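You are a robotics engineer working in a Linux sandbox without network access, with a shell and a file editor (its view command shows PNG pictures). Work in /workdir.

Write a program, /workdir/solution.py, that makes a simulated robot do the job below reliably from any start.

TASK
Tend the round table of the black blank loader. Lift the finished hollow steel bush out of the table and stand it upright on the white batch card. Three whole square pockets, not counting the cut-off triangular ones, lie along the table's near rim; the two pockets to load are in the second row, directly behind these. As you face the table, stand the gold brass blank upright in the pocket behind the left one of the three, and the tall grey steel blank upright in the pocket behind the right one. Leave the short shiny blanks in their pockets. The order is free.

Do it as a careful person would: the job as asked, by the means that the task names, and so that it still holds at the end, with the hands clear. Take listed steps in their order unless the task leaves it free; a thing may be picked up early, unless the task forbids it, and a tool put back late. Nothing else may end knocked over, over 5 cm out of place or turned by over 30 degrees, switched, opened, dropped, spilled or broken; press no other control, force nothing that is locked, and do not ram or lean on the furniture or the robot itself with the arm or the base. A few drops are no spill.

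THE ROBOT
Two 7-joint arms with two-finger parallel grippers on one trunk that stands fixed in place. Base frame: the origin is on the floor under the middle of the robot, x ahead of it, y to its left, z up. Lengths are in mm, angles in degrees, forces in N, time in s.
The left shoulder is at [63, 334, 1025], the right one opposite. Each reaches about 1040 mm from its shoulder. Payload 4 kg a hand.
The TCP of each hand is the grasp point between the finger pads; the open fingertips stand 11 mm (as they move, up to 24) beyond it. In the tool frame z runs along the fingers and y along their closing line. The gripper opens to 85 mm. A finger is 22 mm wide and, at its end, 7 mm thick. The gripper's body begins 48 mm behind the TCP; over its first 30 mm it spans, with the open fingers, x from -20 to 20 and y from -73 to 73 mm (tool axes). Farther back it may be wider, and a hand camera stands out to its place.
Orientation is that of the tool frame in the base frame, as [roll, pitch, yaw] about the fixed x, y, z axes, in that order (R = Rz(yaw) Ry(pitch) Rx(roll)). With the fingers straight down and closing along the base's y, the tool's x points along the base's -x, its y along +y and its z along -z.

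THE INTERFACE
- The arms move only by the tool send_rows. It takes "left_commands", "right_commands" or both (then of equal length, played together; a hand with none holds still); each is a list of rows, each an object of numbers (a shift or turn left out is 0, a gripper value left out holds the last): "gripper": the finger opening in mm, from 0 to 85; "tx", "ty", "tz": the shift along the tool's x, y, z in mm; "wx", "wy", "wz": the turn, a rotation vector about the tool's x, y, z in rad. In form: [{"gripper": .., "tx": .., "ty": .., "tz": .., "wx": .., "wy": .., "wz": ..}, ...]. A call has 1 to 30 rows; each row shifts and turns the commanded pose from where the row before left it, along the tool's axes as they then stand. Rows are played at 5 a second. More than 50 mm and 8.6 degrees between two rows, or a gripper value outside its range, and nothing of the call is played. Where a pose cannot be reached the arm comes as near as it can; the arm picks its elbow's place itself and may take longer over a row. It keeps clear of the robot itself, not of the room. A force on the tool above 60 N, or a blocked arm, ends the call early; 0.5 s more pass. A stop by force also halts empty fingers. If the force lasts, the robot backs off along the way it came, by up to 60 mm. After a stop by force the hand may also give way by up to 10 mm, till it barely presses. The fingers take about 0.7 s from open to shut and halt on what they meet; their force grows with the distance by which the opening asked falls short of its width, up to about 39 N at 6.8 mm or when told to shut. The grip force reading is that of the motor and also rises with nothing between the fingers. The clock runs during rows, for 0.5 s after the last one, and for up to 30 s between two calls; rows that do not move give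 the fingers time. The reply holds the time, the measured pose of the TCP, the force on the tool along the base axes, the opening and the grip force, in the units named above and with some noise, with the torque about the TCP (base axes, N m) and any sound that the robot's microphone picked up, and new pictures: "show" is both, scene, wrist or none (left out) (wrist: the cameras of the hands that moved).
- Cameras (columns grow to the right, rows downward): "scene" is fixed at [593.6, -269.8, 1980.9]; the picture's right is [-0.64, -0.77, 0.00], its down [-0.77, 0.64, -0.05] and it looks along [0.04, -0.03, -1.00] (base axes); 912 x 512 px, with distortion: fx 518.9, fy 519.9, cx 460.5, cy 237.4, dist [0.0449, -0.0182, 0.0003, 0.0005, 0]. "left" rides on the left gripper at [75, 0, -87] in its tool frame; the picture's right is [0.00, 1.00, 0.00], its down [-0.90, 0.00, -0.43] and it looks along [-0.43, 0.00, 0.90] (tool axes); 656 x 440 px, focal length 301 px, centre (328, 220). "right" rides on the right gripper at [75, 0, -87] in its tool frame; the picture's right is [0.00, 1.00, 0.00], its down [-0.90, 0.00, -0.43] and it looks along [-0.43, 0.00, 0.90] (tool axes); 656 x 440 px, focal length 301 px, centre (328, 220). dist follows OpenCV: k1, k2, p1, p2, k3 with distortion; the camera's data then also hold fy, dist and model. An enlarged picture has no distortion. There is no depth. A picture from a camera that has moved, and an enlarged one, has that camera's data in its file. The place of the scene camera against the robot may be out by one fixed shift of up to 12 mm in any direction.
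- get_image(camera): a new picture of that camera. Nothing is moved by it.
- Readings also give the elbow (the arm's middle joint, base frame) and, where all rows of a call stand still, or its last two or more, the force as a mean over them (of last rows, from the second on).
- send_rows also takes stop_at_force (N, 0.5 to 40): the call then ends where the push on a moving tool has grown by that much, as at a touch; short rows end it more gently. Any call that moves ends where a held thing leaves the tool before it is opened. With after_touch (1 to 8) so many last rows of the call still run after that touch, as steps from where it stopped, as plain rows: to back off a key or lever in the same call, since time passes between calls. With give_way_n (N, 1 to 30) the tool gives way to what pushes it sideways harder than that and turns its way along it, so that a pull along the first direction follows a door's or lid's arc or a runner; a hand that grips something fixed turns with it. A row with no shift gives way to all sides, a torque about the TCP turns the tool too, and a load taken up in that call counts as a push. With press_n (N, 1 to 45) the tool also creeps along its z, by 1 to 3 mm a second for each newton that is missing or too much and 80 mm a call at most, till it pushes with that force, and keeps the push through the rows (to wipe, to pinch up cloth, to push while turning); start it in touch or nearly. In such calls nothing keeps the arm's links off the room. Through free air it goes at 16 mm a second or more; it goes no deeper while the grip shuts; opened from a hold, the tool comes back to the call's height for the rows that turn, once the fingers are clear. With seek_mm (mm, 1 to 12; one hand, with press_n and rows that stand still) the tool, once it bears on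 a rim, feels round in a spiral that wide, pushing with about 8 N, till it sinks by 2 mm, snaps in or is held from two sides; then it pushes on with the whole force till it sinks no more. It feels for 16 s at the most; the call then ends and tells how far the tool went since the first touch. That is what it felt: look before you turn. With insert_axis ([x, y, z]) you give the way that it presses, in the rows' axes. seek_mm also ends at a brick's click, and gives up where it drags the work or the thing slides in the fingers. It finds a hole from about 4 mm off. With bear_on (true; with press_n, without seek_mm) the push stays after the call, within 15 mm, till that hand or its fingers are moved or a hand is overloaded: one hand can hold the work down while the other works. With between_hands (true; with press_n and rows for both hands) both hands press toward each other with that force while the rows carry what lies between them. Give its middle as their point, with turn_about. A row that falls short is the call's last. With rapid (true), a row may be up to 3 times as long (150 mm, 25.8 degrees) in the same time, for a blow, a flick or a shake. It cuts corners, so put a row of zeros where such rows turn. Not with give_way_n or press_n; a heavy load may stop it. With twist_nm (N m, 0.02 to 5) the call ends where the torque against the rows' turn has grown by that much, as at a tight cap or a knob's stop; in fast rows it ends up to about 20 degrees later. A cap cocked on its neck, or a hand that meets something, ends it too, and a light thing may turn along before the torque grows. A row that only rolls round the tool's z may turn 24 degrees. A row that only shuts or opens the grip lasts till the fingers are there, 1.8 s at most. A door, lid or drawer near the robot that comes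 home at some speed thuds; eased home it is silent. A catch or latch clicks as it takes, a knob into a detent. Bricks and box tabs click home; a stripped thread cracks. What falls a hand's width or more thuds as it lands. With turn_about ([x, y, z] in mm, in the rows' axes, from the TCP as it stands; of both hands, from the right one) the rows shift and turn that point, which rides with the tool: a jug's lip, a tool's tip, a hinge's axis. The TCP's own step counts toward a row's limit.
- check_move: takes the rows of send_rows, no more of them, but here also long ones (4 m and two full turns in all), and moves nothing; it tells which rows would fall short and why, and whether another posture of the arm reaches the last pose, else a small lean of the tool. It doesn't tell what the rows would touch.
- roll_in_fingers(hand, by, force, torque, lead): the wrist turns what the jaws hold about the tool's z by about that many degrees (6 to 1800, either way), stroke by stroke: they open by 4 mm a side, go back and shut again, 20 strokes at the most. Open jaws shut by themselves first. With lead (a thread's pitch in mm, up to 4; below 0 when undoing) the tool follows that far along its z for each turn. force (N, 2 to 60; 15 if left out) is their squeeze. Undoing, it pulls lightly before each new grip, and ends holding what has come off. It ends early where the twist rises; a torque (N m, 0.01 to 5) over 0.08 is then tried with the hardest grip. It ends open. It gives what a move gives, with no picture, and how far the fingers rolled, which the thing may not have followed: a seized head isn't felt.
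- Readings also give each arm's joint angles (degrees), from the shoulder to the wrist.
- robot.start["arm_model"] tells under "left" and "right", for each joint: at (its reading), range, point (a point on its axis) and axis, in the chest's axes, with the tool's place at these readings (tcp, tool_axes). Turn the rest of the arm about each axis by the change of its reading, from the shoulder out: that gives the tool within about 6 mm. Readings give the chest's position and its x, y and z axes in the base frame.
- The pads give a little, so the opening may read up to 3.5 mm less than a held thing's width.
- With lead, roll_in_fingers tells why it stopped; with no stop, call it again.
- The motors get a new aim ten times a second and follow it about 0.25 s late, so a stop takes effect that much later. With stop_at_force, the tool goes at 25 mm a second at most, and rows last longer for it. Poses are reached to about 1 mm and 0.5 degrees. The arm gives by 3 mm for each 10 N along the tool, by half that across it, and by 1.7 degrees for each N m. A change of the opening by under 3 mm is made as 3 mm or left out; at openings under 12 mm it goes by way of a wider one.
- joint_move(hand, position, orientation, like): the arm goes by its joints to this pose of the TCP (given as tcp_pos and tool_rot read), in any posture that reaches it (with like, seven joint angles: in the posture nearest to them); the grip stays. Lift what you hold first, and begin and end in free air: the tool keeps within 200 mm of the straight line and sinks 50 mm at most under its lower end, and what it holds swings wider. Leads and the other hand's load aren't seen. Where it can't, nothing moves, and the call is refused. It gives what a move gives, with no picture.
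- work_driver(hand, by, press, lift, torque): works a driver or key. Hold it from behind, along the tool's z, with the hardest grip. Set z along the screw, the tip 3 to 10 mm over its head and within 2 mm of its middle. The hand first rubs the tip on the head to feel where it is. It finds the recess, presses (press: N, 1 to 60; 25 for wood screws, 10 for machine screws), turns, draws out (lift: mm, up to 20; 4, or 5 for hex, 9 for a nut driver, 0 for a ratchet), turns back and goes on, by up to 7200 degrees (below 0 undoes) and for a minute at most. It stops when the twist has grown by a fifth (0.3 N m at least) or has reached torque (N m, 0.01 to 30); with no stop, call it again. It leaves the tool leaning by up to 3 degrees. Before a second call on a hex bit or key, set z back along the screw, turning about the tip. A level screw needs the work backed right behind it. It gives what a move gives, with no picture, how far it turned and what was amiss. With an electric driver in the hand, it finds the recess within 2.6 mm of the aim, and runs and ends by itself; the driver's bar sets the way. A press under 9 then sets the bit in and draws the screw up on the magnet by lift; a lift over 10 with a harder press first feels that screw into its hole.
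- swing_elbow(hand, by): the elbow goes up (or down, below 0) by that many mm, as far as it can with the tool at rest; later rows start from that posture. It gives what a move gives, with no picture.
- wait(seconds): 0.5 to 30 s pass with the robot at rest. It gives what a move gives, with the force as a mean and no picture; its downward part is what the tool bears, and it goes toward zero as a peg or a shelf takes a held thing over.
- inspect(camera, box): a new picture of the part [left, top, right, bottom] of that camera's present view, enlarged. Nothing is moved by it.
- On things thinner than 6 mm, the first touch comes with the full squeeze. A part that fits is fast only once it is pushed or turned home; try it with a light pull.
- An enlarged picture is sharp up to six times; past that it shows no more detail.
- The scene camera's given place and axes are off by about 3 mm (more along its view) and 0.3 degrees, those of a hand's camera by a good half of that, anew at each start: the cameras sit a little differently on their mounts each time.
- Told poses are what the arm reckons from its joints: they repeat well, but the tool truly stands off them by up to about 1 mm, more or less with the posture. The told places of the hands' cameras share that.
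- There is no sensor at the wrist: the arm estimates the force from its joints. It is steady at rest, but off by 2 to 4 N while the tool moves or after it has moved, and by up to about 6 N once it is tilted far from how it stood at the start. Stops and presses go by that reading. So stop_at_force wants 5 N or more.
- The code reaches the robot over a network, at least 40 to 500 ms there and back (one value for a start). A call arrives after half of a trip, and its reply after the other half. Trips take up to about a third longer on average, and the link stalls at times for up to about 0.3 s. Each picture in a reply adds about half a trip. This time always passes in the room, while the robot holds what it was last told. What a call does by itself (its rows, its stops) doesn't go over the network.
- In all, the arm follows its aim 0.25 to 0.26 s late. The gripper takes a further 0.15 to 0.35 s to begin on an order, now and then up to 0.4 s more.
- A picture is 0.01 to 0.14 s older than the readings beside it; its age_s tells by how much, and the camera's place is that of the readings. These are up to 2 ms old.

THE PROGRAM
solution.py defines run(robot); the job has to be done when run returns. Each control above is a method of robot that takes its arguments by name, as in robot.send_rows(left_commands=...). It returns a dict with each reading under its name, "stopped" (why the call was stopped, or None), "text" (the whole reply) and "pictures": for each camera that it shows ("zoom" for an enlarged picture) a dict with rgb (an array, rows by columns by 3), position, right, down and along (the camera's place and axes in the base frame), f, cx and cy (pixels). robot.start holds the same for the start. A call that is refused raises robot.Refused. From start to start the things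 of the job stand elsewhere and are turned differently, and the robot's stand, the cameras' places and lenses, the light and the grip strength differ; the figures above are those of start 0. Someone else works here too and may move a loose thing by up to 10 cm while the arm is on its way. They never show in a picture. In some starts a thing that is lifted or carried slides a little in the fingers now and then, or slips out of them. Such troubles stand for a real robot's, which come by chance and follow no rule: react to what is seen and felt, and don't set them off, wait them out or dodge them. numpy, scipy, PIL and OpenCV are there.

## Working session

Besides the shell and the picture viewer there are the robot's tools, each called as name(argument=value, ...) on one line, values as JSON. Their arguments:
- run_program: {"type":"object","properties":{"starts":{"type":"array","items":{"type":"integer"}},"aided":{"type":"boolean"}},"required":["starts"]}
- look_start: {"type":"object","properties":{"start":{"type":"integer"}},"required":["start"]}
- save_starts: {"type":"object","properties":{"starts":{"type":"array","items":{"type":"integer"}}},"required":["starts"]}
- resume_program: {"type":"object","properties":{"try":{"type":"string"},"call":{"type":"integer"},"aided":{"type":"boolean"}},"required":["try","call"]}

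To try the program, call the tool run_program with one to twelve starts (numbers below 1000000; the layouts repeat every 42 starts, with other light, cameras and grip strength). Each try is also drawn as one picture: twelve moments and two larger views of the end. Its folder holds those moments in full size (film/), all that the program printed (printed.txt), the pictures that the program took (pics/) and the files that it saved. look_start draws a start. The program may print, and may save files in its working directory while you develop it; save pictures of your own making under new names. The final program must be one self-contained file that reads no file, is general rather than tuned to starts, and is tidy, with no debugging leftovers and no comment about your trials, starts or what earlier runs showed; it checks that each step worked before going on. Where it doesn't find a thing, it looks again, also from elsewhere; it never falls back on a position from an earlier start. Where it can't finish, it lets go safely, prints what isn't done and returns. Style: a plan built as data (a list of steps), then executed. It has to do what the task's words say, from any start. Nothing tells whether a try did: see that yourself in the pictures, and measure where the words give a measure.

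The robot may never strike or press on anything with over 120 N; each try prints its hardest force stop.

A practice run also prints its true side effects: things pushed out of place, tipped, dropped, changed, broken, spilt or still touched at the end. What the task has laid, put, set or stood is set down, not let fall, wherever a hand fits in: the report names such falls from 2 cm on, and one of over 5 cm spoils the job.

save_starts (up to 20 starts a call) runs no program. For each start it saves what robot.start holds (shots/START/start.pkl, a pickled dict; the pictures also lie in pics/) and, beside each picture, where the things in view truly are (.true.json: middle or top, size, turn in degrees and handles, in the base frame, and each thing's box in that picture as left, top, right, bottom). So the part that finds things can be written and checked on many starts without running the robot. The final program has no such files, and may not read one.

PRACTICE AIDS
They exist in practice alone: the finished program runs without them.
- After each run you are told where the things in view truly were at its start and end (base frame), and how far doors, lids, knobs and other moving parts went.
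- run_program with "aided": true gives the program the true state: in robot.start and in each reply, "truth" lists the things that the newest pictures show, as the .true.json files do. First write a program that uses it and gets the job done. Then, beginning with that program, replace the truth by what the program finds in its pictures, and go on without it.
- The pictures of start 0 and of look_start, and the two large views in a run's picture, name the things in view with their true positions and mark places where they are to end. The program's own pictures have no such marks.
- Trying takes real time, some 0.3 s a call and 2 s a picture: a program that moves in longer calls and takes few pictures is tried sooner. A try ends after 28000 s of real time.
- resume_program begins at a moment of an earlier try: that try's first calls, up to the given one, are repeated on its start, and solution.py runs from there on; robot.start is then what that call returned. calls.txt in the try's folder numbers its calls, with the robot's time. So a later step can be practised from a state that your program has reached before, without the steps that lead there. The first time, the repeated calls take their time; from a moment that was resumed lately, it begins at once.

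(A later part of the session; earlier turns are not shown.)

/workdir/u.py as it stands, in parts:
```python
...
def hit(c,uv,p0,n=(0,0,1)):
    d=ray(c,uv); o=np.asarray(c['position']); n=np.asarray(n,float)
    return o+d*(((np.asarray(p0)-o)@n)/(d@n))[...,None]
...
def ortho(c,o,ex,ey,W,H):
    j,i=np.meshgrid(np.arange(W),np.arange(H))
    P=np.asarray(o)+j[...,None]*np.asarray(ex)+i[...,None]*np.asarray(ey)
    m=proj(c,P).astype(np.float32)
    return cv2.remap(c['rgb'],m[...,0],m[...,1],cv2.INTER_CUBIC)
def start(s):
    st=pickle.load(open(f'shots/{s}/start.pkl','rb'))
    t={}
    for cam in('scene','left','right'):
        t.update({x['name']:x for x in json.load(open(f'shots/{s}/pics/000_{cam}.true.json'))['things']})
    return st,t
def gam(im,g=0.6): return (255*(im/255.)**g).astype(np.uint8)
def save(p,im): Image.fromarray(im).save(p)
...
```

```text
go [587. 258. 868.] 24.8 None [587.1, 257.4, 867.8] [-179.8, -55.0, 42.6] [-1.9, -2.5, 0.5] [0.36, -0.42, -0.16] 66.3 0.0 [25.8, 62.6, -46.6, 86.0, -51.1, -36.8, 76.0] [397.9, -175.1, 1223.0]
grip 26.4 None [587.3, 256.8, 868.3] [179.7, -55.3, 43.0] [0.5, -0.9, -1.4] [0.28, -0.47, -0.16] 0.0 31.3 [25.8, 62.6, -46.5, 86.3, -50.2, -37.3, 75.3] [398.1, -175.0, 1221.9]
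go [587. 258. 883.] 27.6 None [587.2, 258.9, 882.3] [-179.9, -55.0, 43.0] [0.8, -1.1, -2.1] [0.47, -0.55, -0.04] 0.0 31.5 [25.6, 61.3, -47.1, 85.6, -53.9, -36.1, 78.6] [394.1, -177.8, 1231.0]
## in hand steel blank 27.6 [-170.  619.  -34.] [-30.  79.  13.] 0 0.0 None
## LOST time: 27.6
left_tcp_pos: [400.1, 479.7, 1199.9]
left_tool_rot: [179.9, -34.7, -24.9]
left_wrist_force: [0.5, -0.9, -0.1]
left_torque: [0.01, 0.11, 0.03]
left_finger_gap: 85.0
left_gripper_force: 0.1
left_joint angles: [29.4, -15.0, 62.5, 93.3, -16.7, 75.7, 61.0]
left_elbow: [-26.0, 387.9, 1433.1]
right_tcp_pos: [587.2, 258.9, 882.3]
right_tool_rot: [-179.9, -55.0, 43.0]
right_wrist_force: [0.8, -1.1, -2.1]
right_torque: [0.47, -0.55, -0.04]
right_finger_gap: 0.0
right_gripper_force: 31.5
right_joint angles: [25.6, 61.3, -47.1, 85.6, -53.9, -36.1, 78.6]
right_elbow: [394.1, -177.8, 1231.0]
right joints allow a turn about the tool's z of: [340.0, -350.0]
chest position: [0.1, -0.1, 1024.7]
chest axes: [[1.0, 0.0, 0.0], [0.0, 1.0, 0.0], [0.0, 0.0, 1.0]]
wait 28.7 None [587.0, 258.5, 882.4] [-179.9, -55.0, 43.0] [0.8, -0.6, -1.8] [0.41, -0.48, -0.08] 0.0 31.6 [25.6, 61.2, -47.1, 85.7, -53.8, -36.1, 78.6] [394.1, -177.8, 1231.0]
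## fell (array([-121.,  557.,  -66.]), 0, -23.0)
wait 29.8 None [587.0, 258.5, 882.3] [-179.9, -55.0, 43.0] [0.8, -0.6, -1.8] [0.41, -0.48, -0.09] 0.0 31.7 [25.6, 61.2, -47.1, 85.7, -53.8, -36.1, 78.6] [394.1, -177.8, 1231.0]
## fell (array([-121.,  557.,  -66.]), 0, -23.0)
wait 30.9 None [587.0, 258.5, 882.3] [-179.9, -55.0, 43.0] [0.9, -0.6, -1.9] [0.42, -0.49, -0.07] 0.0 31.6 [25.6, 61.2, -47.1, 85.7, -53.8, -36.1, 78.6] [394.1, -177.8, 1231.0]
## fell (array([-121.,  557.,  -66.]), 0, -23.0)
go [551.3 225.3 966.7] 32.4 None [551.3, 225.3, 967.5] [-179.8, -55.1, 43.1] [-0.8, -0.6, -0.9] [0.25, -0.3, -0.4] 85.0 0.1 [22.6, 48.5, -49.3, 93.6, -64.6, -35.3, 82.3] [350.9, -217.0, 1306.9]

start 8: the program ran to its end; ended at 43 s after 26 calls; force stops 0; side effects: card was pushed out of place; picture: runs/005_start8/film.png
truly, at the start (base frame, mm): turned bush middle [739.0, -265.0, 932.0], turned 0.0 degrees; batch card middle [566.0, 167.0, 821.0], turned -14.0 degrees; steel blank middle [570.0, 253.0, 850.0], turned 0.0 degrees; second loading pocket top [757.0, -452.0, 916.0], turned -180.0 degrees; brass blank middle [561.0, 329.0, 860.0], turned 142.0 degrees; first loading pocket top [757.0, -268.0, 916.0], turned -180.0 degrees
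truly, at the end (base frame, mm): turned bush middle [739.0, -265.0, 932.0], turned 0.0 degrees; batch card middle [558.0, 27.0, 821.0], turned 0.0 degrees; steel blank middle [576.0, -249.0, 850.0], turned 6.0 degrees; second loading pocket top [757.0, -452.0, 916.0], turned 180.0 degrees; brass blank middle [561.0, 329.0, 860.0], turned 142.0 degrees; first loading pocket top [757.0, -268.0, 916.0], turned 180.0 degrees
35.0] [1.1, -0.3, -7.3] [-0.07, -0.26, -0.01] 40.0 26.5 [-43.8, 36.2, -68.6, 130.3, -26.4, -19.6, 60.3] [229.0, -505.1, 1368.1]
## in hand steel blank 35.4 [-205.  199.   59.] [-22.  -1.  27.] 2 40.0 None
go [ 586.7 -452.   971.8] 37.5 stopped in row 7 (right hand): the held thing left the tool; the commanded pose is now the measured one [567.7, -292.9, 973.9] [174.4, -61.0, 30.6] [0.6, 0.7, -0.5] [-0.18, -0.1, -0.16] 0.0 16.8 [-64.8, 47.3, -74.1, 135.3, -14.0, -27.4, 64.2] [180.9, -610.0, 1315.1]
## in hand steel blank 37.5 [-189.   67.   58.] [-94. -42.  82.] 0 0.0 stopped in row 7 (right hand): the held thing left the tool; the commanded pose is now the
## LOST time: 37.5
left_tcp_pos: [400.1, 480.0, 1200.2]
left_tool_rot: [179.9, -34.8, -25.0]
left_wrist_force: [0.4, -1.8, 0.0]
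left_torque: [0.05, -0.08, -0.01]
left_finger_gap: 85.1
left_gripper_force: 0.0
left_joint angles: [28.9, -14.7, 62.5, 93.3, -17.2, 75.8, 61.6]
left_elbow: [-24.8, 386.9, 1433.0]
right_tcp_pos: [567.7, -292.9, 973.9]
right_tool_rot: [174.4, -61.0, 30.6]
right_wrist_force: [0.6, 0.7, -0.5]
right_torque: [-0.18, -0.1, -0.16]
right_finger_gap: 0.0
right_gripper_force: 16.8
right_joint angles: [-64.8, 47.3, -74.1, 135.3, -14.0, -27.4, 64.2]
right_elbow: [180.9, -610.0, 1315.1]
right joints allow a turn about the tool's z of: [330.0, -190.0]
chest position: [0.1, -0.0, 1024.9]
chest axes: [[1.0, 0.0, 0.0], [0.0, 1.0, 0.0], [0.0, 0.0, 1.0]]
heard: thud
stopped in row 7 (right hand): the held thing left the tool; the commanded pose is now the measured one
wait 38.6 None [567.6, -292.9, 973.9] [174.3, -60.9, 30.6] [0.6, 1.3, -0.8] [-0.31, -0.15, -0.19] 0.0 17.1 [-64.8, 47.2, -74.1, 135.3, -14.0, -27.3, 64.2] [180.0, -610.0, 1314.9]
## fell (array([-181.,  111.,  -66.]), 0, 6.0)
wait 39.8 None [567.6, -292.9, 973.9] [174.4, -60.9, 30.6] [0.6, 1.3, -0.9] [-0.28, -0.16, -0.17] 0.0 17.1 [-64.8, 47.2, -74.1, 135.3, -14.0, -27.3, 64.2] [180.0, -610.0, 1314.9]
## fell (array([-181.,  111.,  -66.]), 0, 6.0)
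wait 40.9 None [567.6, -292.9, 973.9] [174.4, -60.9, 30.6] [0.6, 1.3, -0.8] [-0.29, -0.14, -0.16] 0.0 17.2 [-64.8, 47.2, -74.1, 135.3, -14.0, -27.3, 64.2] [180.0, -610.0, 1314.9]
## fell (array([-181.,  111.,  -66.]), 0, 6.0)
go [ 519.8 -314.4 1052.8] 42.3 None [519.2, -313.7, 1052.7] [174.1, -60.9, 30.7] [-0.1, 0.4, -0.2] [-0.16, -0.18, -0.33] 85.1 0.0 [-89.6, 35.5, -93.2, 134.6, -16.2, -8.3, 59.1] [49.8, -569.1, 1371.0]
## changed batch card [-191.  527.  -95.] [-199.  387.  -95.] 0 pic 5

start 9: the program ran to its end; ended at 125 s after 63 calls; force stops 0; side effects: none; picture: runs/005_start9/film.png
truly, at the start (base frame, mm): turned bush middle [739.0, -315.0, 932.0], turned 0.0 degrees; batch card middle [586.0, 71.0, 821.0], turned -57.0 degrees; steel blank middle [562.0, 187.0, 850.0], turned -54.0 degrees; second loading pocket top [757.0, -502.0, 916.0], turned -180.0 degrees; brass blank middle [553.0, 401.0, 860.0], turned -94.0 degrees; first loading pocket top [757.0, -318.0, 916.0], turned -180.0 degrees
truly, at the end (base frame, mm): turned bush middle [581.0, 72.0, 842.0], turned 30.0 degrees; batch card middle [586.0, 71.0, 821.0], turned -57.0 degrees; steel blank middle [749.0, -503.0, 945.0], turned -79.0 degrees; second loading pocket top [757.0, -502.0, 916.0], turned -180.0 degrees; brass blank middle [746.0, -319.0, 955.0], turned -129.0 degrees; first loading pocket top [757.0, -318.0, 916.0], turned -180.0 degrees; short steel blank middle [922.0, -134.0, 976.0], turned -180.0 degrees; short steel blank middle [1011.0, -410.0, 1000.0], turned -180.0 degrees; short steel blank middle [1011.0, -226.0, 1000.0], turned -180.0 degrees; short steel blank middle [1011.0, -594.0, 1000.0], turned -180.0 degrees; short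 steel blank middle [922.0, -686.0, 976.0], turned -180.0 degrees
0, 0.5, -6.7] [0.16, -0.56, -0.75] 29.5 24.7 [64.8, 55.3, 14.0, 66.7, -143.7, 1.3, 130.8] [213.1, -19.0, 1262.9]
## in hand brass blank 102.7 [-204.  810.   33.] [-25.   1.  14.] 1 29.5 None
go [552. -10. 948.] 108.0 None [552.1, -9.3, 949.0] [-179.4, -59.9, 44.7] [-3.8, 2.5, -5.6] [-0.13, -0.52, -0.9] 29.5 24.6 [47.9, 32.0, 33.6, 128.3, -136.8, 49.5, 145.8] [216.0, -166.9, 1379.9]
## in hand brass blank 108.0 [-205.  401.   33.] [-25.   1.  14.] 0 29.5 None
go [ 552. -160.  948.] 110.3 None [551.2, -160.0, 947.7] [179.5, -60.0, 45.5] [-3.2, 1.8, -6.5] [0.2, -0.51, -0.85] 29.5 24.6 [25.6, 31.6, 39.6, 133.6, -114.9, 66.3, 149.2] [265.1, -239.1, 1381.0]
## in hand brass blank 110.3 [-206.  250.   32.] [-26.   0.  14.] 1 29.5 None
go [ 552. -210.  998.] 111.8 None [551.7, -210.2, 997.8] [179.8, -60.0, 34.8] [-4.5, 2.6, -7.8] [0.17, -1.08, -0.9] 29.5 24.6 [28.0, 19.8, 43.9, 135.5, -113.6, 55.0, 141.7] [193.0, -267.0, 1418.9]
## in hand brass blank 111.8 [-205.  200.   82.] [-25.   1.  14.] 0 29.5 None
go [ 581.6 -318.   991.2] 114.3 None [582.3, -318.3, 990.8] [166.8, -73.8, 27.3] [-4.0, 1.8, -6.4] [0.33, -0.23, -0.7] 29.5 25.1 [-4.3, 30.5, 13.2, 145.1, -148.6, 73.2, 175.1] [274.1, -351.9, 1387.0]
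## in hand brass blank 114.3 [-175.   92.   75.] [-26.   1.  15.] 15 29.5 None
go [ 731.6 -318.  1010.7] 116.8 None [731.4, -317.3, 1011.5] [165.5, -73.9, 28.6] [-4.6, 0.7, -5.7] [0.16, -0.2, -0.52] 29.5 24.7 [8.6, 35.8, 24.1, 118.2, -146.5, 56.0, 156.0] [306.8, -299.0, 1364.1]
## in hand brass blank 116.8 [-26.  93.  96.] [-26.   1.  15.] 15 29.5 None
go [ 741.  -318.   975.9] 120.7 stopped in row 13 (right hand): the force on the tool changed by as much as was asked; the commanded pose now lies on the row's line, as far along as the tool got [738.4, -318.0, 983.0] [165.3, -74.4, 28.6] [-4.8, 2.1, -3.7] [0.43, -0.31, -0.56] 29.5 24.8 [7.7, 40.5, 22.8, 117.9, -149.8, 60.0, 158.6] [334.0, -299.0, 1343.1]
## in hand brass blank 120.7 [-19.  92.  67.] [-25.  -0.  14.] 15 29.5 stopped in row 13 (right hand): the force on the tool changed by as much as was asked; the
grip 122.0 None [738.7, -318.1, 983.3] [165.5, -74.5, 28.4] [-3.9, 2.0, -1.2] [0.12, -0.3, -0.69] 50.0 0.1 [7.6, 40.5, 22.8, 117.8, -149.6, 60.0, 158.5] [334.0, -299.0, 1343.1]
go [ 652.4 -338.2 1015.3] 124.2 None [652.0, -338.5, 1015.5] [165.8, -73.9, 28.0] [-5.0, 1.6, -0.6] [0.31, -0.4, -0.88] 50.0 0.1 [5.5, 30.3, 26.4, 131.7, -142.9, 64.4, 160.4] [274.1, -316.0, 1387.0]
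## end brass blank [-1. 91. 41.] 15

start 10: the program ran to its end; ended at 123 s after 61 calls; force stops 0; side effects: none; picture: runs/005_start10/film.png
truly, at the start (base frame, mm): turned bush middle [739.0, -315.0, 932.0], turned 0.0 degrees; batch card middle [570.0, 15.0, 821.0], turned 90.0 degrees; steel blank middle [561.0, 115.0, 850.0], turned -121.0 degrees; second loading pocket top [757.0, -502.0, 916.0], turned -180.0 degrees; brass blank middle [558.0, 230.0, 860.0], turned 99.0 degrees; first loading pocket top [757.0, -318.0, 916.0], turned -180.0 degrees
truly, at the end (base frame, mm): turned bush middle [564.0, 17.0, 842.0], turned 30.0 degrees; batch card middle [570.0, 15.0, 821.0], turned 90.0 degrees; steel blank middle [749.0, -502.0, 945.0], turned -142.0 degrees; second loading pocket top [757.0, -502.0, 916.0], turned -180.0 degrees; brass blank middle [746.0, -318.0, 955.0], turned 71.0 degrees; first loading pocket top [757.0, -318.0, 916.0], turned -180.0 degrees; short steel blank middle [922.0, -134.0, 976.0], turned -180.0 degrees; short steel blank middle [1011.0, -410.0, 1000.0], turned -180.0 degrees; short steel blank middle [1011.0, -226.0, 1000.0], turned -180.0 degrees; short steel blank middle [1011.0, -594.0, 1000.0], turned -180.0 degrees
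.7, -3.9] [-0.4, -0.08, -0.25] 29.6 25.6 [73.4, 45.2, 36.0, 99.0, -152.4, 21.6, 131.1] [152.0, -43.0, 1318.0]
## in hand brass blank 101.0 [-199.  639.   32.] [-25.  -0.  14.] 0 29.6 None
go [552. -10. 948.] 104.7 None [551.3, -9.0, 947.7] [180.0, -60.0, 44.9] [3.2, 2.8, -3.1] [-0.35, 0.11, -0.01] 29.6 25.7 [54.6, 34.6, 42.9, 128.8, -135.4, 53.5, 141.3] [206.1, -136.0, 1368.9]
## in hand brass blank 104.7 [-206.  401.   32.] [-25.  -0.  14.] 0 29.6 None
go [ 552. -160.  948.] 107.2 None [551.6, -160.1, 947.6] [180.0, -60.1, 44.9] [2.5, 3.7, -4.3] [-0.31, -0.13, -0.09] 29.6 25.7 [30.5, 33.9, 47.0, 133.7, -114.3, 70.8, 146.7] [269.1, -215.1, 1370.9]
## in hand brass blank 107.2 [-205.  250.   32.] [-25.   0.  15.] 0 29.6 None
go [ 552. -210.  998.] 108.8 None [552.5, -209.9, 998.5] [-179.6, -60.1, 34.8] [1.3, 2.5, -5.0] [-0.15, -0.24, -0.31] 29.6 25.4 [33.4, 22.2, 52.4, 135.3, -111.8, 59.6, 139.3] [201.0, -246.2, 1411.8]
## in hand brass blank 108.8 [-204.  200.   82.] [-25.   0.  15.] 0 29.6 None
go [ 581.6 -318.   991.2] 112.1 None [582.9, -319.2, 991.8] [165.8, -73.9, 28.4] [1.5, 2.7, -5.5] [-0.24, -0.31, -0.39] 29.6 25.8 [-4.4, 30.5, 13.3, 145.0, -148.4, 73.3, 175.3] [273.0, -352.0, 1387.0]
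## in hand brass blank 112.1 [-174.   91.   76.] [-25.   1.  14.] 15 29.6 None
go [ 731.6 -318.  1010.7] 114.6 None [730.2, -317.9, 1009.9] [164.8, -74.1, 29.0] [0.2, 1.4, -6.5] [-0.18, -0.43, -0.28] 29.6 25.7 [8.9, 36.1, 24.3, 118.7, -147.4, 56.6, 156.6] [308.1, -297.0, 1363.0]
## in hand brass blank 114.6 [-27.  92.  94.] [-25.   0.  15.] 15 29.6 None
go [ 741.  -318.   975.9] 118.5 stopped in row 12 (right hand): the force on the tool changed by as much as was asked; the commanded pose now lies on the row's line, as far along as the tool got [739.8, -317.3, 982.9] [166.1, -74.1, 27.7] [0.1, 2.9, -3.2] [-0.26, -0.29, -0.34] 29.6 25.3 [8.1, 40.4, 23.2, 117.5, -149.5, 59.1, 157.9] [333.1, -297.0, 1344.1]
## in hand brass blank 118.5 [-17.  93.  67.] [-25.   1.  14.] 15 29.6 stopped in row 12 (right hand): the force on the tool changed by as much as was asked; the
grip 120.0 None [738.6, -317.7, 983.0] [166.0, -74.1, 27.8] [0.5, 2.5, 0.1] [-0.22, -0.25, -0.33] 49.9 0.0 [8.1, 40.4, 23.2, 117.7, -149.5, 59.3, 158.0] [333.1, -297.0, 1344.1]
go [ 652.4 -338.2 1015.3] 122.2 None [653.1, -338.3, 1014.9] [165.9, -74.0, 27.8] [1.3, -0.2, -0.8] [-0.2, -0.41, 0.09] 49.9 0.0 [5.7, 30.6, 26.7, 131.6, -143.1, 64.7, 160.2] [276.0, -314.0, 1385.2]
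## end brass blank [-1. 92. 41.] 15

start 11: the program ran to its end; ended at 124 s after 61 calls; force stops 0; side effects: none; picture: runs/005_start11/film.png
truly, at the start (base frame, mm): turned bush middle [789.0, -215.0, 932.0], turned 0.0 degrees; batch card middle [672.0, 185.0, 821.0], turned 105.0 degrees; steel blank middle [630.0, 347.0, 850.0], turned 43.0 degrees; second loading pocket top [807.0, -402.0, 916.0], turned -180.0 degrees; brass blank middle [620.0, 430.0, 860.0], turned 0.0 degrees; first loading pocket top [807.0, -218.0, 916.0], turned -180.0 degrees
truly, at the end (base frame, mm): turned bush middle [666.0, 187.0, 842.0], turned 30.0 degrees; batch card middle [672.0, 185.0, 821.0], turned 105.0 degrees; steel blank middle [800.0, -401.0, 945.0], turned 14.0 degrees; second loading pocket top [807.0, -402.0, 916.0], turned -180.0 degrees; brass blank middle [797.0, -218.0, 955.0], turned -34.0 degrees; first loading pocket top [807.0, -218.0, 916.0], turned -180.0 degrees; short steel blank middle [972.0, -34.0, 976.0], turned -180.0 degrees; short steel blank middle [1061.0, -310.0, 1000.0], turned -180.0 degrees; short steel blank middle [1061.0, -126.0, 1000.0], turned -180.0 degrees; short steel blank middle [1061.0, -494.0, 1000.0], turned -180.0 degrees; short steel blank middle [972.0, -586.0, 976.0], turned -180.0 degrees
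5.8, 21.4] [227.0, 29.0, 1167.0]
## in hand brass blank 102.5 [-190.  736.  -20.] [-24.  -0.  13.] 4 29.6 stopped in row 13 (right hand): the arm was blocked; the commanded pose is now the measure
go [602.  90. 948.] 108.0 None [603.1, 89.7, 948.7] [179.6, -60.0, 45.3] [1.3, -0.7, -4.0] [-0.43, 0.22, -0.03] 29.6 34.8 [9.1, 42.0, -35.6, 109.4, -11.5, -25.7, 34.3] [336.0, -292.2, 1340.1]
## in hand brass blank 108.0 [-204.  400.   33.] [-24.  -0.  14.] 0 29.6 None
go [602. -60. 948.] 110.4 None [601.9, -59.1, 947.6] [-179.5, -60.2, 44.5] [0.4, -1.8, -4.7] [-0.16, 0.14, -0.11] 29.6 35.0 [-21.5, 43.4, -50.0, 120.6, 8.5, -23.6, 31.8] [323.1, -442.1, 1333.7]
## in hand brass blank 110.4 [-205.  251.   32.] [-23.   0.  13.] 0 29.6 None
go [ 602. -110.  998.] 112.0 None [602.2, -110.7, 997.8] [-179.8, -59.9, 35.0] [1.4, -1.7, -5.4] [-0.12, 0.13, 0.06] 29.6 34.6 [-25.5, 31.5, -50.0, 123.6, 1.2, -21.7, 26.6] [251.0, -429.9, 1385.9]
## in hand brass blank 112.0 [-205.  199.   82.] [-23.  -1.  14.] 0 29.6 None
go [ 631.6 -218.   991.2] 114.1 None [631.6, -219.1, 991.0] [165.0, -74.1, 29.2] [1.1, -0.7, -3.8] [-0.4, 0.2, -0.11] 29.6 34.3 [-21.0, 39.7, -39.9, 135.8, -5.1, -63.6, 30.4] [306.1, -431.9, 1350.9]
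## in hand brass blank 114.1 [-175.   91.   75.] [-23.  -0.  14.] 15 29.6 None
go [ 781.6 -218.  1010.7] 116.6 None [782.6, -217.1, 1010.6] [166.5, -74.1, 27.4] [1.0, -1.9, -4.2] [-0.29, 0.12, 0.04] 29.6 34.8 [-18.6, 44.9, -37.0, 107.2, -4.8, -40.2, 32.8] [336.8, -429.9, 1326.0]
## in hand brass blank 116.6 [-24.  93.  95.] [-24.  -0.  13.] 15 29.6 None
go [ 791.  -218.   975.9] 120.4 stopped in row 12 (right hand): the force on the tool changed by as much as was asked; the commanded pose now lies on the row's line, as far along as the tool got [790.2, -218.1, 981.4] [166.3, -74.0, 27.6] [0.8, -1.1, -0.6] [-0.37, 0.31, 0.0] 29.6 35.0 [-17.8, 49.0, -35.9, 106.4, -2.6, -43.0, 32.6] [357.9, -433.0, 1304.2]
## in hand brass blank 120.4 [-17.  92.  65.] [-24.  -0.  13.] 15 29.6 stopped in row 12 (right hand): the force on the tool changed by as much as was asked; the
grip 121.7 None [790.2, -218.1, 981.7] [166.2, -74.1, 27.7] [1.5, -1.6, 1.4] [-0.27, 0.21, 0.09] 50.2 0.1 [-17.8, 49.0, -35.9, 106.4, -2.6, -43.0, 32.6] [357.9, -433.0, 1304.2]
go [ 702.4 -238.2 1015.3] 123.9 None [702.1, -239.0, 1015.3] [166.3, -74.1, 27.6] [2.2, -1.9, -1.9] [-0.2, -0.06, 0.1] 50.2 0.1 [-24.0, 38.5, -38.5, 122.6, -1.5, -48.1, 28.2] [294.0, -442.1, 1356.9]
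## end brass blank [ 0. 92. 40.] 15

start 12: the program ran to its end; ended at 39 s after 21 calls; force stops 0; side effects: none; picture: runs/005_start12/film.png
truly, at the start (base frame, mm): turned bush middle [739.0, -265.0, 932.0], turned 0.0 degrees; batch card middle [560.0, 151.0, 821.0], turned -2.0 degrees; steel blank middle [583.0, 275.0, 850.0], turned -36.0 degrees; second loading pocket top [757.0, -452.0, 916.0], turned -180.0 degrees; brass blank middle [568.0, 430.0, 860.0], turned -75.0 degrees; first loading pocket top [757.0, -268.0, 916.0], turned -180.0 degrees
truly, at the end (base frame, mm): turned bush middle [739.0, -265.0, 932.0], turned 0.0 degrees; batch card middle [560.0, 151.0, 821.0], turned -2.0 degrees; steel blank middle [582.0, 334.0, 850.0], turned -36.0 degrees; second loading pocket top [757.0, -452.0, 916.0], turned -180.0 degrees; brass blank middle [568.0, 430.0, 860.0], turned -75.0 degrees; first loading pocket top [757.0, -268.0, 916.0], turned -180.0 degrees
7.5] [364.0, -205.2, 1287.8]
go [556.5 249.4 893.8] 26.3 None [554.7, 249.7, 894.3] [-179.8, -54.7, 44.1] [0.9, -3.0, 1.6] [0.01, -0.02, 0.06] 66.5 0.1 [24.9, 58.3, -48.7, 91.6, -52.9, -38.2, 75.9] [386.0, -187.0, 1249.9]
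go [583. 275. 868.] 28.6 None [584.8, 274.9, 868.3] [-179.9, -55.1, 44.2] [-2.4, -4.8, 1.5] [-0.03, -0.18, -0.12] 66.0 0.0 [27.4, 63.2, -46.0, 83.5, -52.3, -35.1, 78.1] [394.7, -165.1, 1219.0]
grip 31.3 None [583.8, 275.3, 867.5] [-179.8, -55.1, 44.2] [-0.9, -3.1, 2.2] [0.06, -0.03, -0.09] 0.0 27.5 [27.4, 63.2, -46.0, 83.6, -52.0, -35.2, 77.7] [394.8, -164.9, 1217.9]
go [583. 275. 883.] 32.8 None [582.2, 274.7, 883.6] [-179.8, -55.1, 43.7] [-0.1, -2.9, 0.2] [0.16, -0.17, -0.19] 0.0 27.5 [27.4, 61.7, -46.7, 83.7, -55.1, -35.6, 79.9] [390.0, -167.0, 1229.0]
## in hand steel blank 32.8 [-175.  635.  -32.] [ -4. -43.  53.] 0 0.0 None
## LOST time: 32.8
left_tcp_pos: [399.8, 479.8, 1200.1]
left_tool_rot: [-179.9, -35.1, -25.1]
left_wrist_force: [-1.8, 0.6, -0.3]
left_torque: [0.07, -0.08, 0.34]
left_finger_gap: 85.1
left_gripper_force: 0.2
left_joint angles: [28.8, -15.1, 62.1, 93.6, -17.0, 75.4, 61.5]
left_elbow: [-27.0, 388.0, 1433.0]
right_tcp_pos: [582.2, 274.7, 883.6]
right_tool_rot: [-179.8, -55.1, 43.7]
right_wrist_force: [-0.1, -2.9, 0.2]
right_torque: [0.16, -0.17, -0.19]
right_finger_gap: 0.0
right_gripper_force: 27.5
right_joint angles: [27.4, 61.7, -46.7, 83.7, -55.1, -35.6, 79.9]
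right_elbow: [390.0, -167.0, 1229.0]
right joints allow a turn about the tool's z of: [340.0, -350.0]
chest position: [-0.1, -0.2, 1024.9]
chest axes: [[1.0, 0.0, 0.0], [0.0, 1.0, 0.0], [0.0, 0.0, 1.0]]
wait 34.0 None [582.2, 274.6, 883.3] [-179.8, -55.1, 43.7] [0.0, -3.0, 0.3] [0.16, -0.17, -0.17] 0.0 27.6 [27.4, 61.7, -46.7, 83.7, -55.1, -35.6, 79.9] [390.0, -167.0, 1228.1]
## fell (array([-175.,  694.,  -66.]), 0, -36.0)
wait 35.3 None [582.3, 274.6, 883.4] [-179.8, -55.1, 43.7] [-0.1, -3.0, 0.2] [0.17, -0.19, -0.2] 0.0 27.8 [27.4, 61.7, -46.7, 83.7, -55.1, -35.6, 79.9] [390.0, -167.0, 1228.1]
## fell (array([-175.,  694.,  -66.]), 0, -36.0)
wait 36.5 None [582.3, 274.6, 883.4] [-179.8, -55.1, 43.7] [0.0, -2.9, 0.3] [0.16, -0.17, -0.18] 0.0 27.4 [27.4, 61.7, -46.7, 83.7, -55.1, -35.6, 79.9] [390.0, -167.0, 1228.1]
## fell (array([-175.,  694.,  -66.]), 0, -36.0)
go [546.8 240.6 967.9] 38.0 None [546.4, 240.8, 968.3] [179.8, -55.0, 44.0] [1.6, -1.4, 3.0] [-0.29, 0.29, -0.11] 85.1 0.1 [24.4, 49.2, -49.2, 91.7, -66.2, -35.6, 84.4] [351.0, -207.0, 1303.0]
```

```bash
cd /workdir; cat > ev.py <<'E'
import sys,re,glob,numpy as np
for d in sorted(glob.glob(sys.argv[1]),key=lambda s:int(s.split('start')[1])):
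    print('==',d); last={}
    for l in open(d+'/printed.txt'):
        m=re.match(r'## in hand (\w+) \w+ ([\d.]+) \[(.*?)\] \[(.*?)\] (\d+) ([\d.]+) (.*)',l)
        if m:
            r=np.array(m[4].split(),float)
            if m[1] not in last or np.linalg.norm(r-last[m[1]])>2.5 : print('  ',l[11:100].strip())
            last[m[1]]=r
        elif 'blocked' in l: print('   BL',l[:290].strip())
        elif l.startswith('## changed batch') or l.startswith('## end'): print('  ',l.strip())
E
python3 ev.py 'runs/005*'
```

```text
== runs/005_start0
   steel blank 30.6 [-122.  520.  -34.] [-15.   0.  10.] 0 39.1 None
   ## end steel blank [ -0. -93.  30.] 15
   turned bush 58.3 [-27.  94.  41.] [-14.   1.  18.] 15 31.7 None
   brass blank 91.1 [-184.  592.   32.] [-24.   0.  14.] 0 29.5 None
   brass blank 97.7 [-205.  201.   82.] [-130.  -13.   83.] 81 0.0 stopped in row 4 (right h
== runs/005_start2
   steel blank 27.2 [-180.  506.  -33.] [-14.  -2.  11.] 0 39.5 None
   steel blank 29.3 [-205.  400.  -30.] [-23.  -1.  31.] 0 39.5 None
   steel blank 33.5 [-204.  199.   57.] [-30.  -1.  36.] 2 39.5 None
   steel blank 39.4 [-20. -92.  77.] [-32.  -1.   7.] 51 39.5 None
   ## changed batch card [-187.  411.  -95.] [-184.  167.  -95.] 0 pic 5
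   steel blank 43.1 [-11. -91.  42.] [-16.  -1.  -7.] 93 39.5 stopped in row 13 (right hand)
   ## end steel blank [-11. -96.  31.] 102
   turned bush 55.8 [-27.  94.  41.] [-14.  -1.  19.] 15 31.5 None
   brass blank 86.3 [-188.  626.   32.] [-24.  -1.  14.] 0 29.7 None
   brass blank 88.8 [-202.  471.   33.] [-74. -88.  97.] 93 0.0 stopped in row 9 (right hand
== runs/005_start3
   steel blank 28.5 [-168.  543.  -34.] [-15.  -0.  11.] 0 39.6 None
   ## end steel blank [  1. -93.  31.] 15
   turned bush 56.0 [-26.  94.  40.] [-16.  -0.  19.] 15 31.6 None
   brass blank 87.7 [-165.  688.   32.] [-24.  -0.  13.] 0 29.5 None
   ## end brass blank [-1. 91. 41.] 15
== runs/005_start4
   steel blank 28.1 [-194.  671.  -33.] [-14.  -0.  11.] 1 39.2 None
   ## end steel blank [  2. -92.  31.] 15
   turned bush 56.0 [-26.  94.  40.] [-14.   0.  20.] 15 31.5 None
   turned bush 57.5 [-15.  93.  46.] [-20.  -0.  19.] 15 31.5 None
   brass blank 88.0 [-177.  766.   31.] [-37.   0.  22.] 0 29.2 None
   ## end brass blank [-14.  92.  40.] 15
== runs/005_start5
   steel blank 30.4 [-199.  503.  -34.] [-14.   2.  11.] 0 39.7 None
   ## end steel blank [  1. -93.  30.] 15
   turned bush 61.3 [-26.  95.  41.] [-14.   1.  19.] 15 31.6 None
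   brass blank 97.6 [-217.  665.   32.] [-24.   1.  14.] 1 29.6 None
   brass blank 104.0 [-204.  258.   32.] [-334. -149.   83.] 55 0.0 stopped in row 8 (right
== runs/005_start6
   steel blank 32.6 [-206.  696.  -33.] [-13.  -0.  11.] 0 39.7 None
   steel blank 36.6 [-209.  406.  -28.] [-25.  -0.  29.] 1 40.0 None
   steel blank 48.2 [-21. -93.  77.] [-28.  -1.  24.] 3 39.7 None
   ## changed batch card [-132.  486.  -95.] [-171.  453.  -95.] 0 pic 5
   ## end steel blank [ -9. -97.  30.] 15
   turned bush 63.2 [-27.  95.  40.] [-15.  -0.  20.] 15 31.7 None
   brass blank 98.6 [-202.  766.   33.] [-23.  -0.  14.] 0 29.6 None
   brass blank 103.5 [-206.  400.   32.] [-28.  -0.  15.] 0 29.1 None
   ## end brass blank [ 1. 92. 40.] 15
== runs/005_start7
   steel blank 27.6 [-170.  619.  -34.] [-30.  79.  13.] 0 0.0 None
== runs/005_start8
   steel blank 28.1 [-187.  614.  -33.] [-14.  -2.  10.] 0 39.7 None
   steel blank 31.1 [-204.  399.  -30.] [-23.  -1.  27.] 0 40.0 None
   steel blank 37.5 [-189.   67.   58.] [-94. -42.  82.] 0 0.0 stopped in row 7 (right hand)
   ## changed batch card [-191.  527.  -95.] [-199.  387.  -95.] 0 pic 5
== runs/005_start9
   steel blank 32.8 [-148.  673.  -34.] [-15.   1.  10.] 0 39.5 None
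   ## end steel blank [ -0. -93.  30.] 15
   turned bush 65.0 [-27.  94.  41.] [-15.   0.  19.] 15 31.5 None
   brass blank 102.7 [-204.  810.   33.] [-25.   1.  14.] 1 29.5 None
   ## end brass blank [-1. 91. 41.] 15
== runs/005_start10
   steel blank 30.3 [-195.  524.  -33.] [-15.   0.  10.] 0 39.4 None
   ## end steel blank [ -0. -92.  30.] 15
   turned bush 62.4 [-27.  95.  41.] [-15.   0.  20.] 15 31.6 None
   brass blank 101.0 [-199.  639.   32.] [-25.  -0.  14.] 0 29.6 None
   ## end brass blank [-1. 92. 41.] 15
== runs/005_start11
   steel blank 30.9 [-177.  657.  -33.] [-15.   0.  10.] 0 39.5 None
   ## end steel blank [  1. -91.  30.] 15
   turned bush 63.4 [-26.  96.  41.] [-15.  -1.  20.] 15 31.5 None
   BL go [620. 430. 948.] 102.5 stopped in row 13 (right hand): the arm was blocked; the commanded pose is now the measured one [616.9, 425.7, 896.1] [177.9, -56.7, 50.5] [1.5, -1.5, -4.4] [-0.24, 0.3, 0.02] 29.6 35.0 [65.9, 69.7, 32.5, 44.9, -49.6, 15.8, 21.4] [227.0, 29.0, 1167.0]
   brass blank 102.5 [-190.  736.  -20.] [-24.  -0.  13.] 4 29.6 stopped in row 13 (right ha
   ## end brass blank [ 0. 92. 40.] 15
== runs/005_start12
   steel blank 32.8 [-175.  635.  -32.] [ -4. -43.  53.] 0 0.0 None
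```

```bash
cd /workdir; cat > g2.py <<'E'
from u import *
c=pickle.load(open('runs/003_start1/p07.pkl','rb'))
a=gam(ortho(c,[500+120,-249.4,1100+330],[-.5,0,0],[0,0,-.5],500,720),.6)
for k in range(0,500,40): cv2.line(a,(k,0),(k,720),(255,255,0),1); cv2.putText(a,str(k//2-120),(k+2,710),0,.35,(255,0,0))
for k in range(20,720,40): cv2.line(a,(0,k),(500,k),(255,255,0),1); cv2.putText(a,str(k//2-330),(2,k+12),0,.35,(255,0,0))
acc=0;n=0
for s in (0,2,3,4,5,6,7,8,9,10,11,12):
    c=pickle.load(open(f'runs/005_start{s}/p01.pkl','rb')); st,t=start(s); p=np.array(t['first loading pocket']['top']); p[1]-=92
    acc=acc+ortho(c,[p[0]+200,p[1]+900,820],[0,-1/1.5,0],[-1/1.5,0,0],1100,720)*1.;n+=1
im=gam((acc/n).astype(np.uint8))
for k in range(0,1100,75): cv2.line(im,(k,0),(k,720),(255,255,0),1); cv2.putText(im,str(int(900-k/1.5)),(k+2,710),0,.4,(255,0,0))
for k in range(0,720,75): cv2.line(im,(0,k),(1100,k),(255,255,0),1); cv2.putText(im,str(int(200-k/1.5)),(2,k+12),0,.4,(255,0,0))
save('v/a.png',np.hstack([a,im]))
E
python3 g2.py
```

```text
(no output)
```

View /workdir/v/a.png

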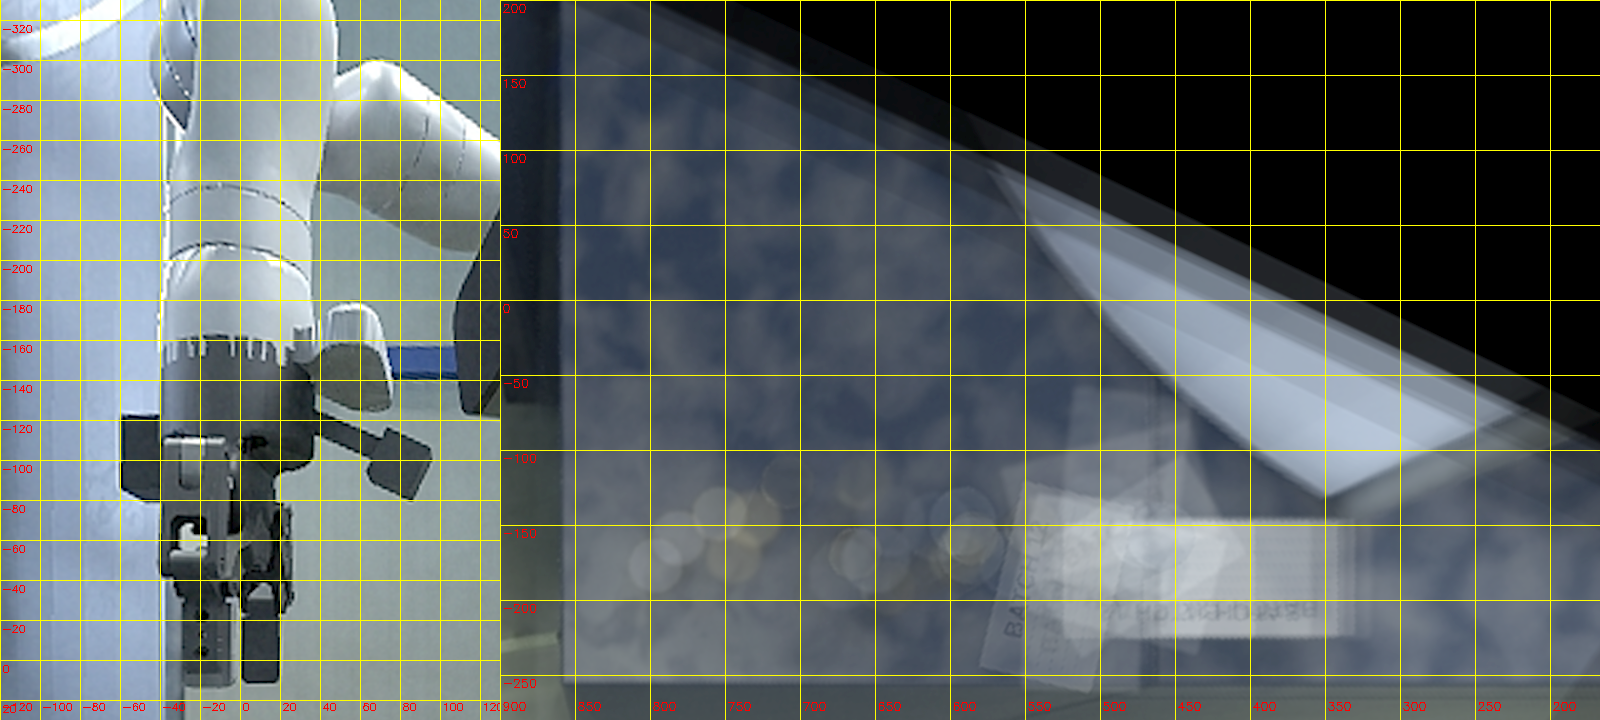

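```bash
cd /workdir; cat > g3.py <<'E'
from u import *
a=np.radians(15);U=np.array([np.cos(a),0,np.sin(a)]);V=np.array([0,1.,0]);N=np.array([-np.sin(a),0,np.cos(a)])
st,t=start(0); print('right post',hit(st['pictures']['scene'],(617,48),[0,0,820])-[757,-360,916],'corner',hit(st['pictures']['scene'],(752,83),[0,0,820])-[757,-360,916],'left post',hit(st['pictures']['scene'],(369,327),[0,0,820])-[757,-360,916])
out=[]
for k in (0,2):
  acc=0;n=0
  for s in (0,2,3,4,5,6,7,8,9,10,11,12):
    c=pickle.load(open(f'runs/005_start{s}/p0{k}.pkl','rb')); st,t=start(s); O=np.array(t['first loading pocket']['top']); O[1]-=92
    acc=acc+ortho(c,O+U*240+V*500+N*18,-V/1.8,-U/1.8,1800,770)*1.;n+=1
  im=gam((acc/n).astype(np.uint8),.8)
  px=lambda u,v:(int(round((500-v)*1.8)),int(round((240-u)*1.8)))
  for i in range(-1,3):
    for j in range(-5,6):
        for a_,b_ in((1,1),(1,-1),(-1,1),(-1,-1)): cv2.circle(im,px(92*i+29*a_,92*j+29*b_),1,(255,0,0),-1)
  for R in (600,555):
    for g in np.radians(np.arange(-70,71,1.)): cv2.circle(im,px(436-R*np.cos(g),R*np.sin(g)),1,(255,0,0),-1)
  out.append(im)
save('v/a.png',np.vstack(out))
E
python3 g3.py
```

```text
right post [ -11.41108545 -493.70122541  -96.        ] corner [-265.16383545 -672.0545314   -96.        ] left post [-141.05535515  334.34836794  -96.        ]
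```

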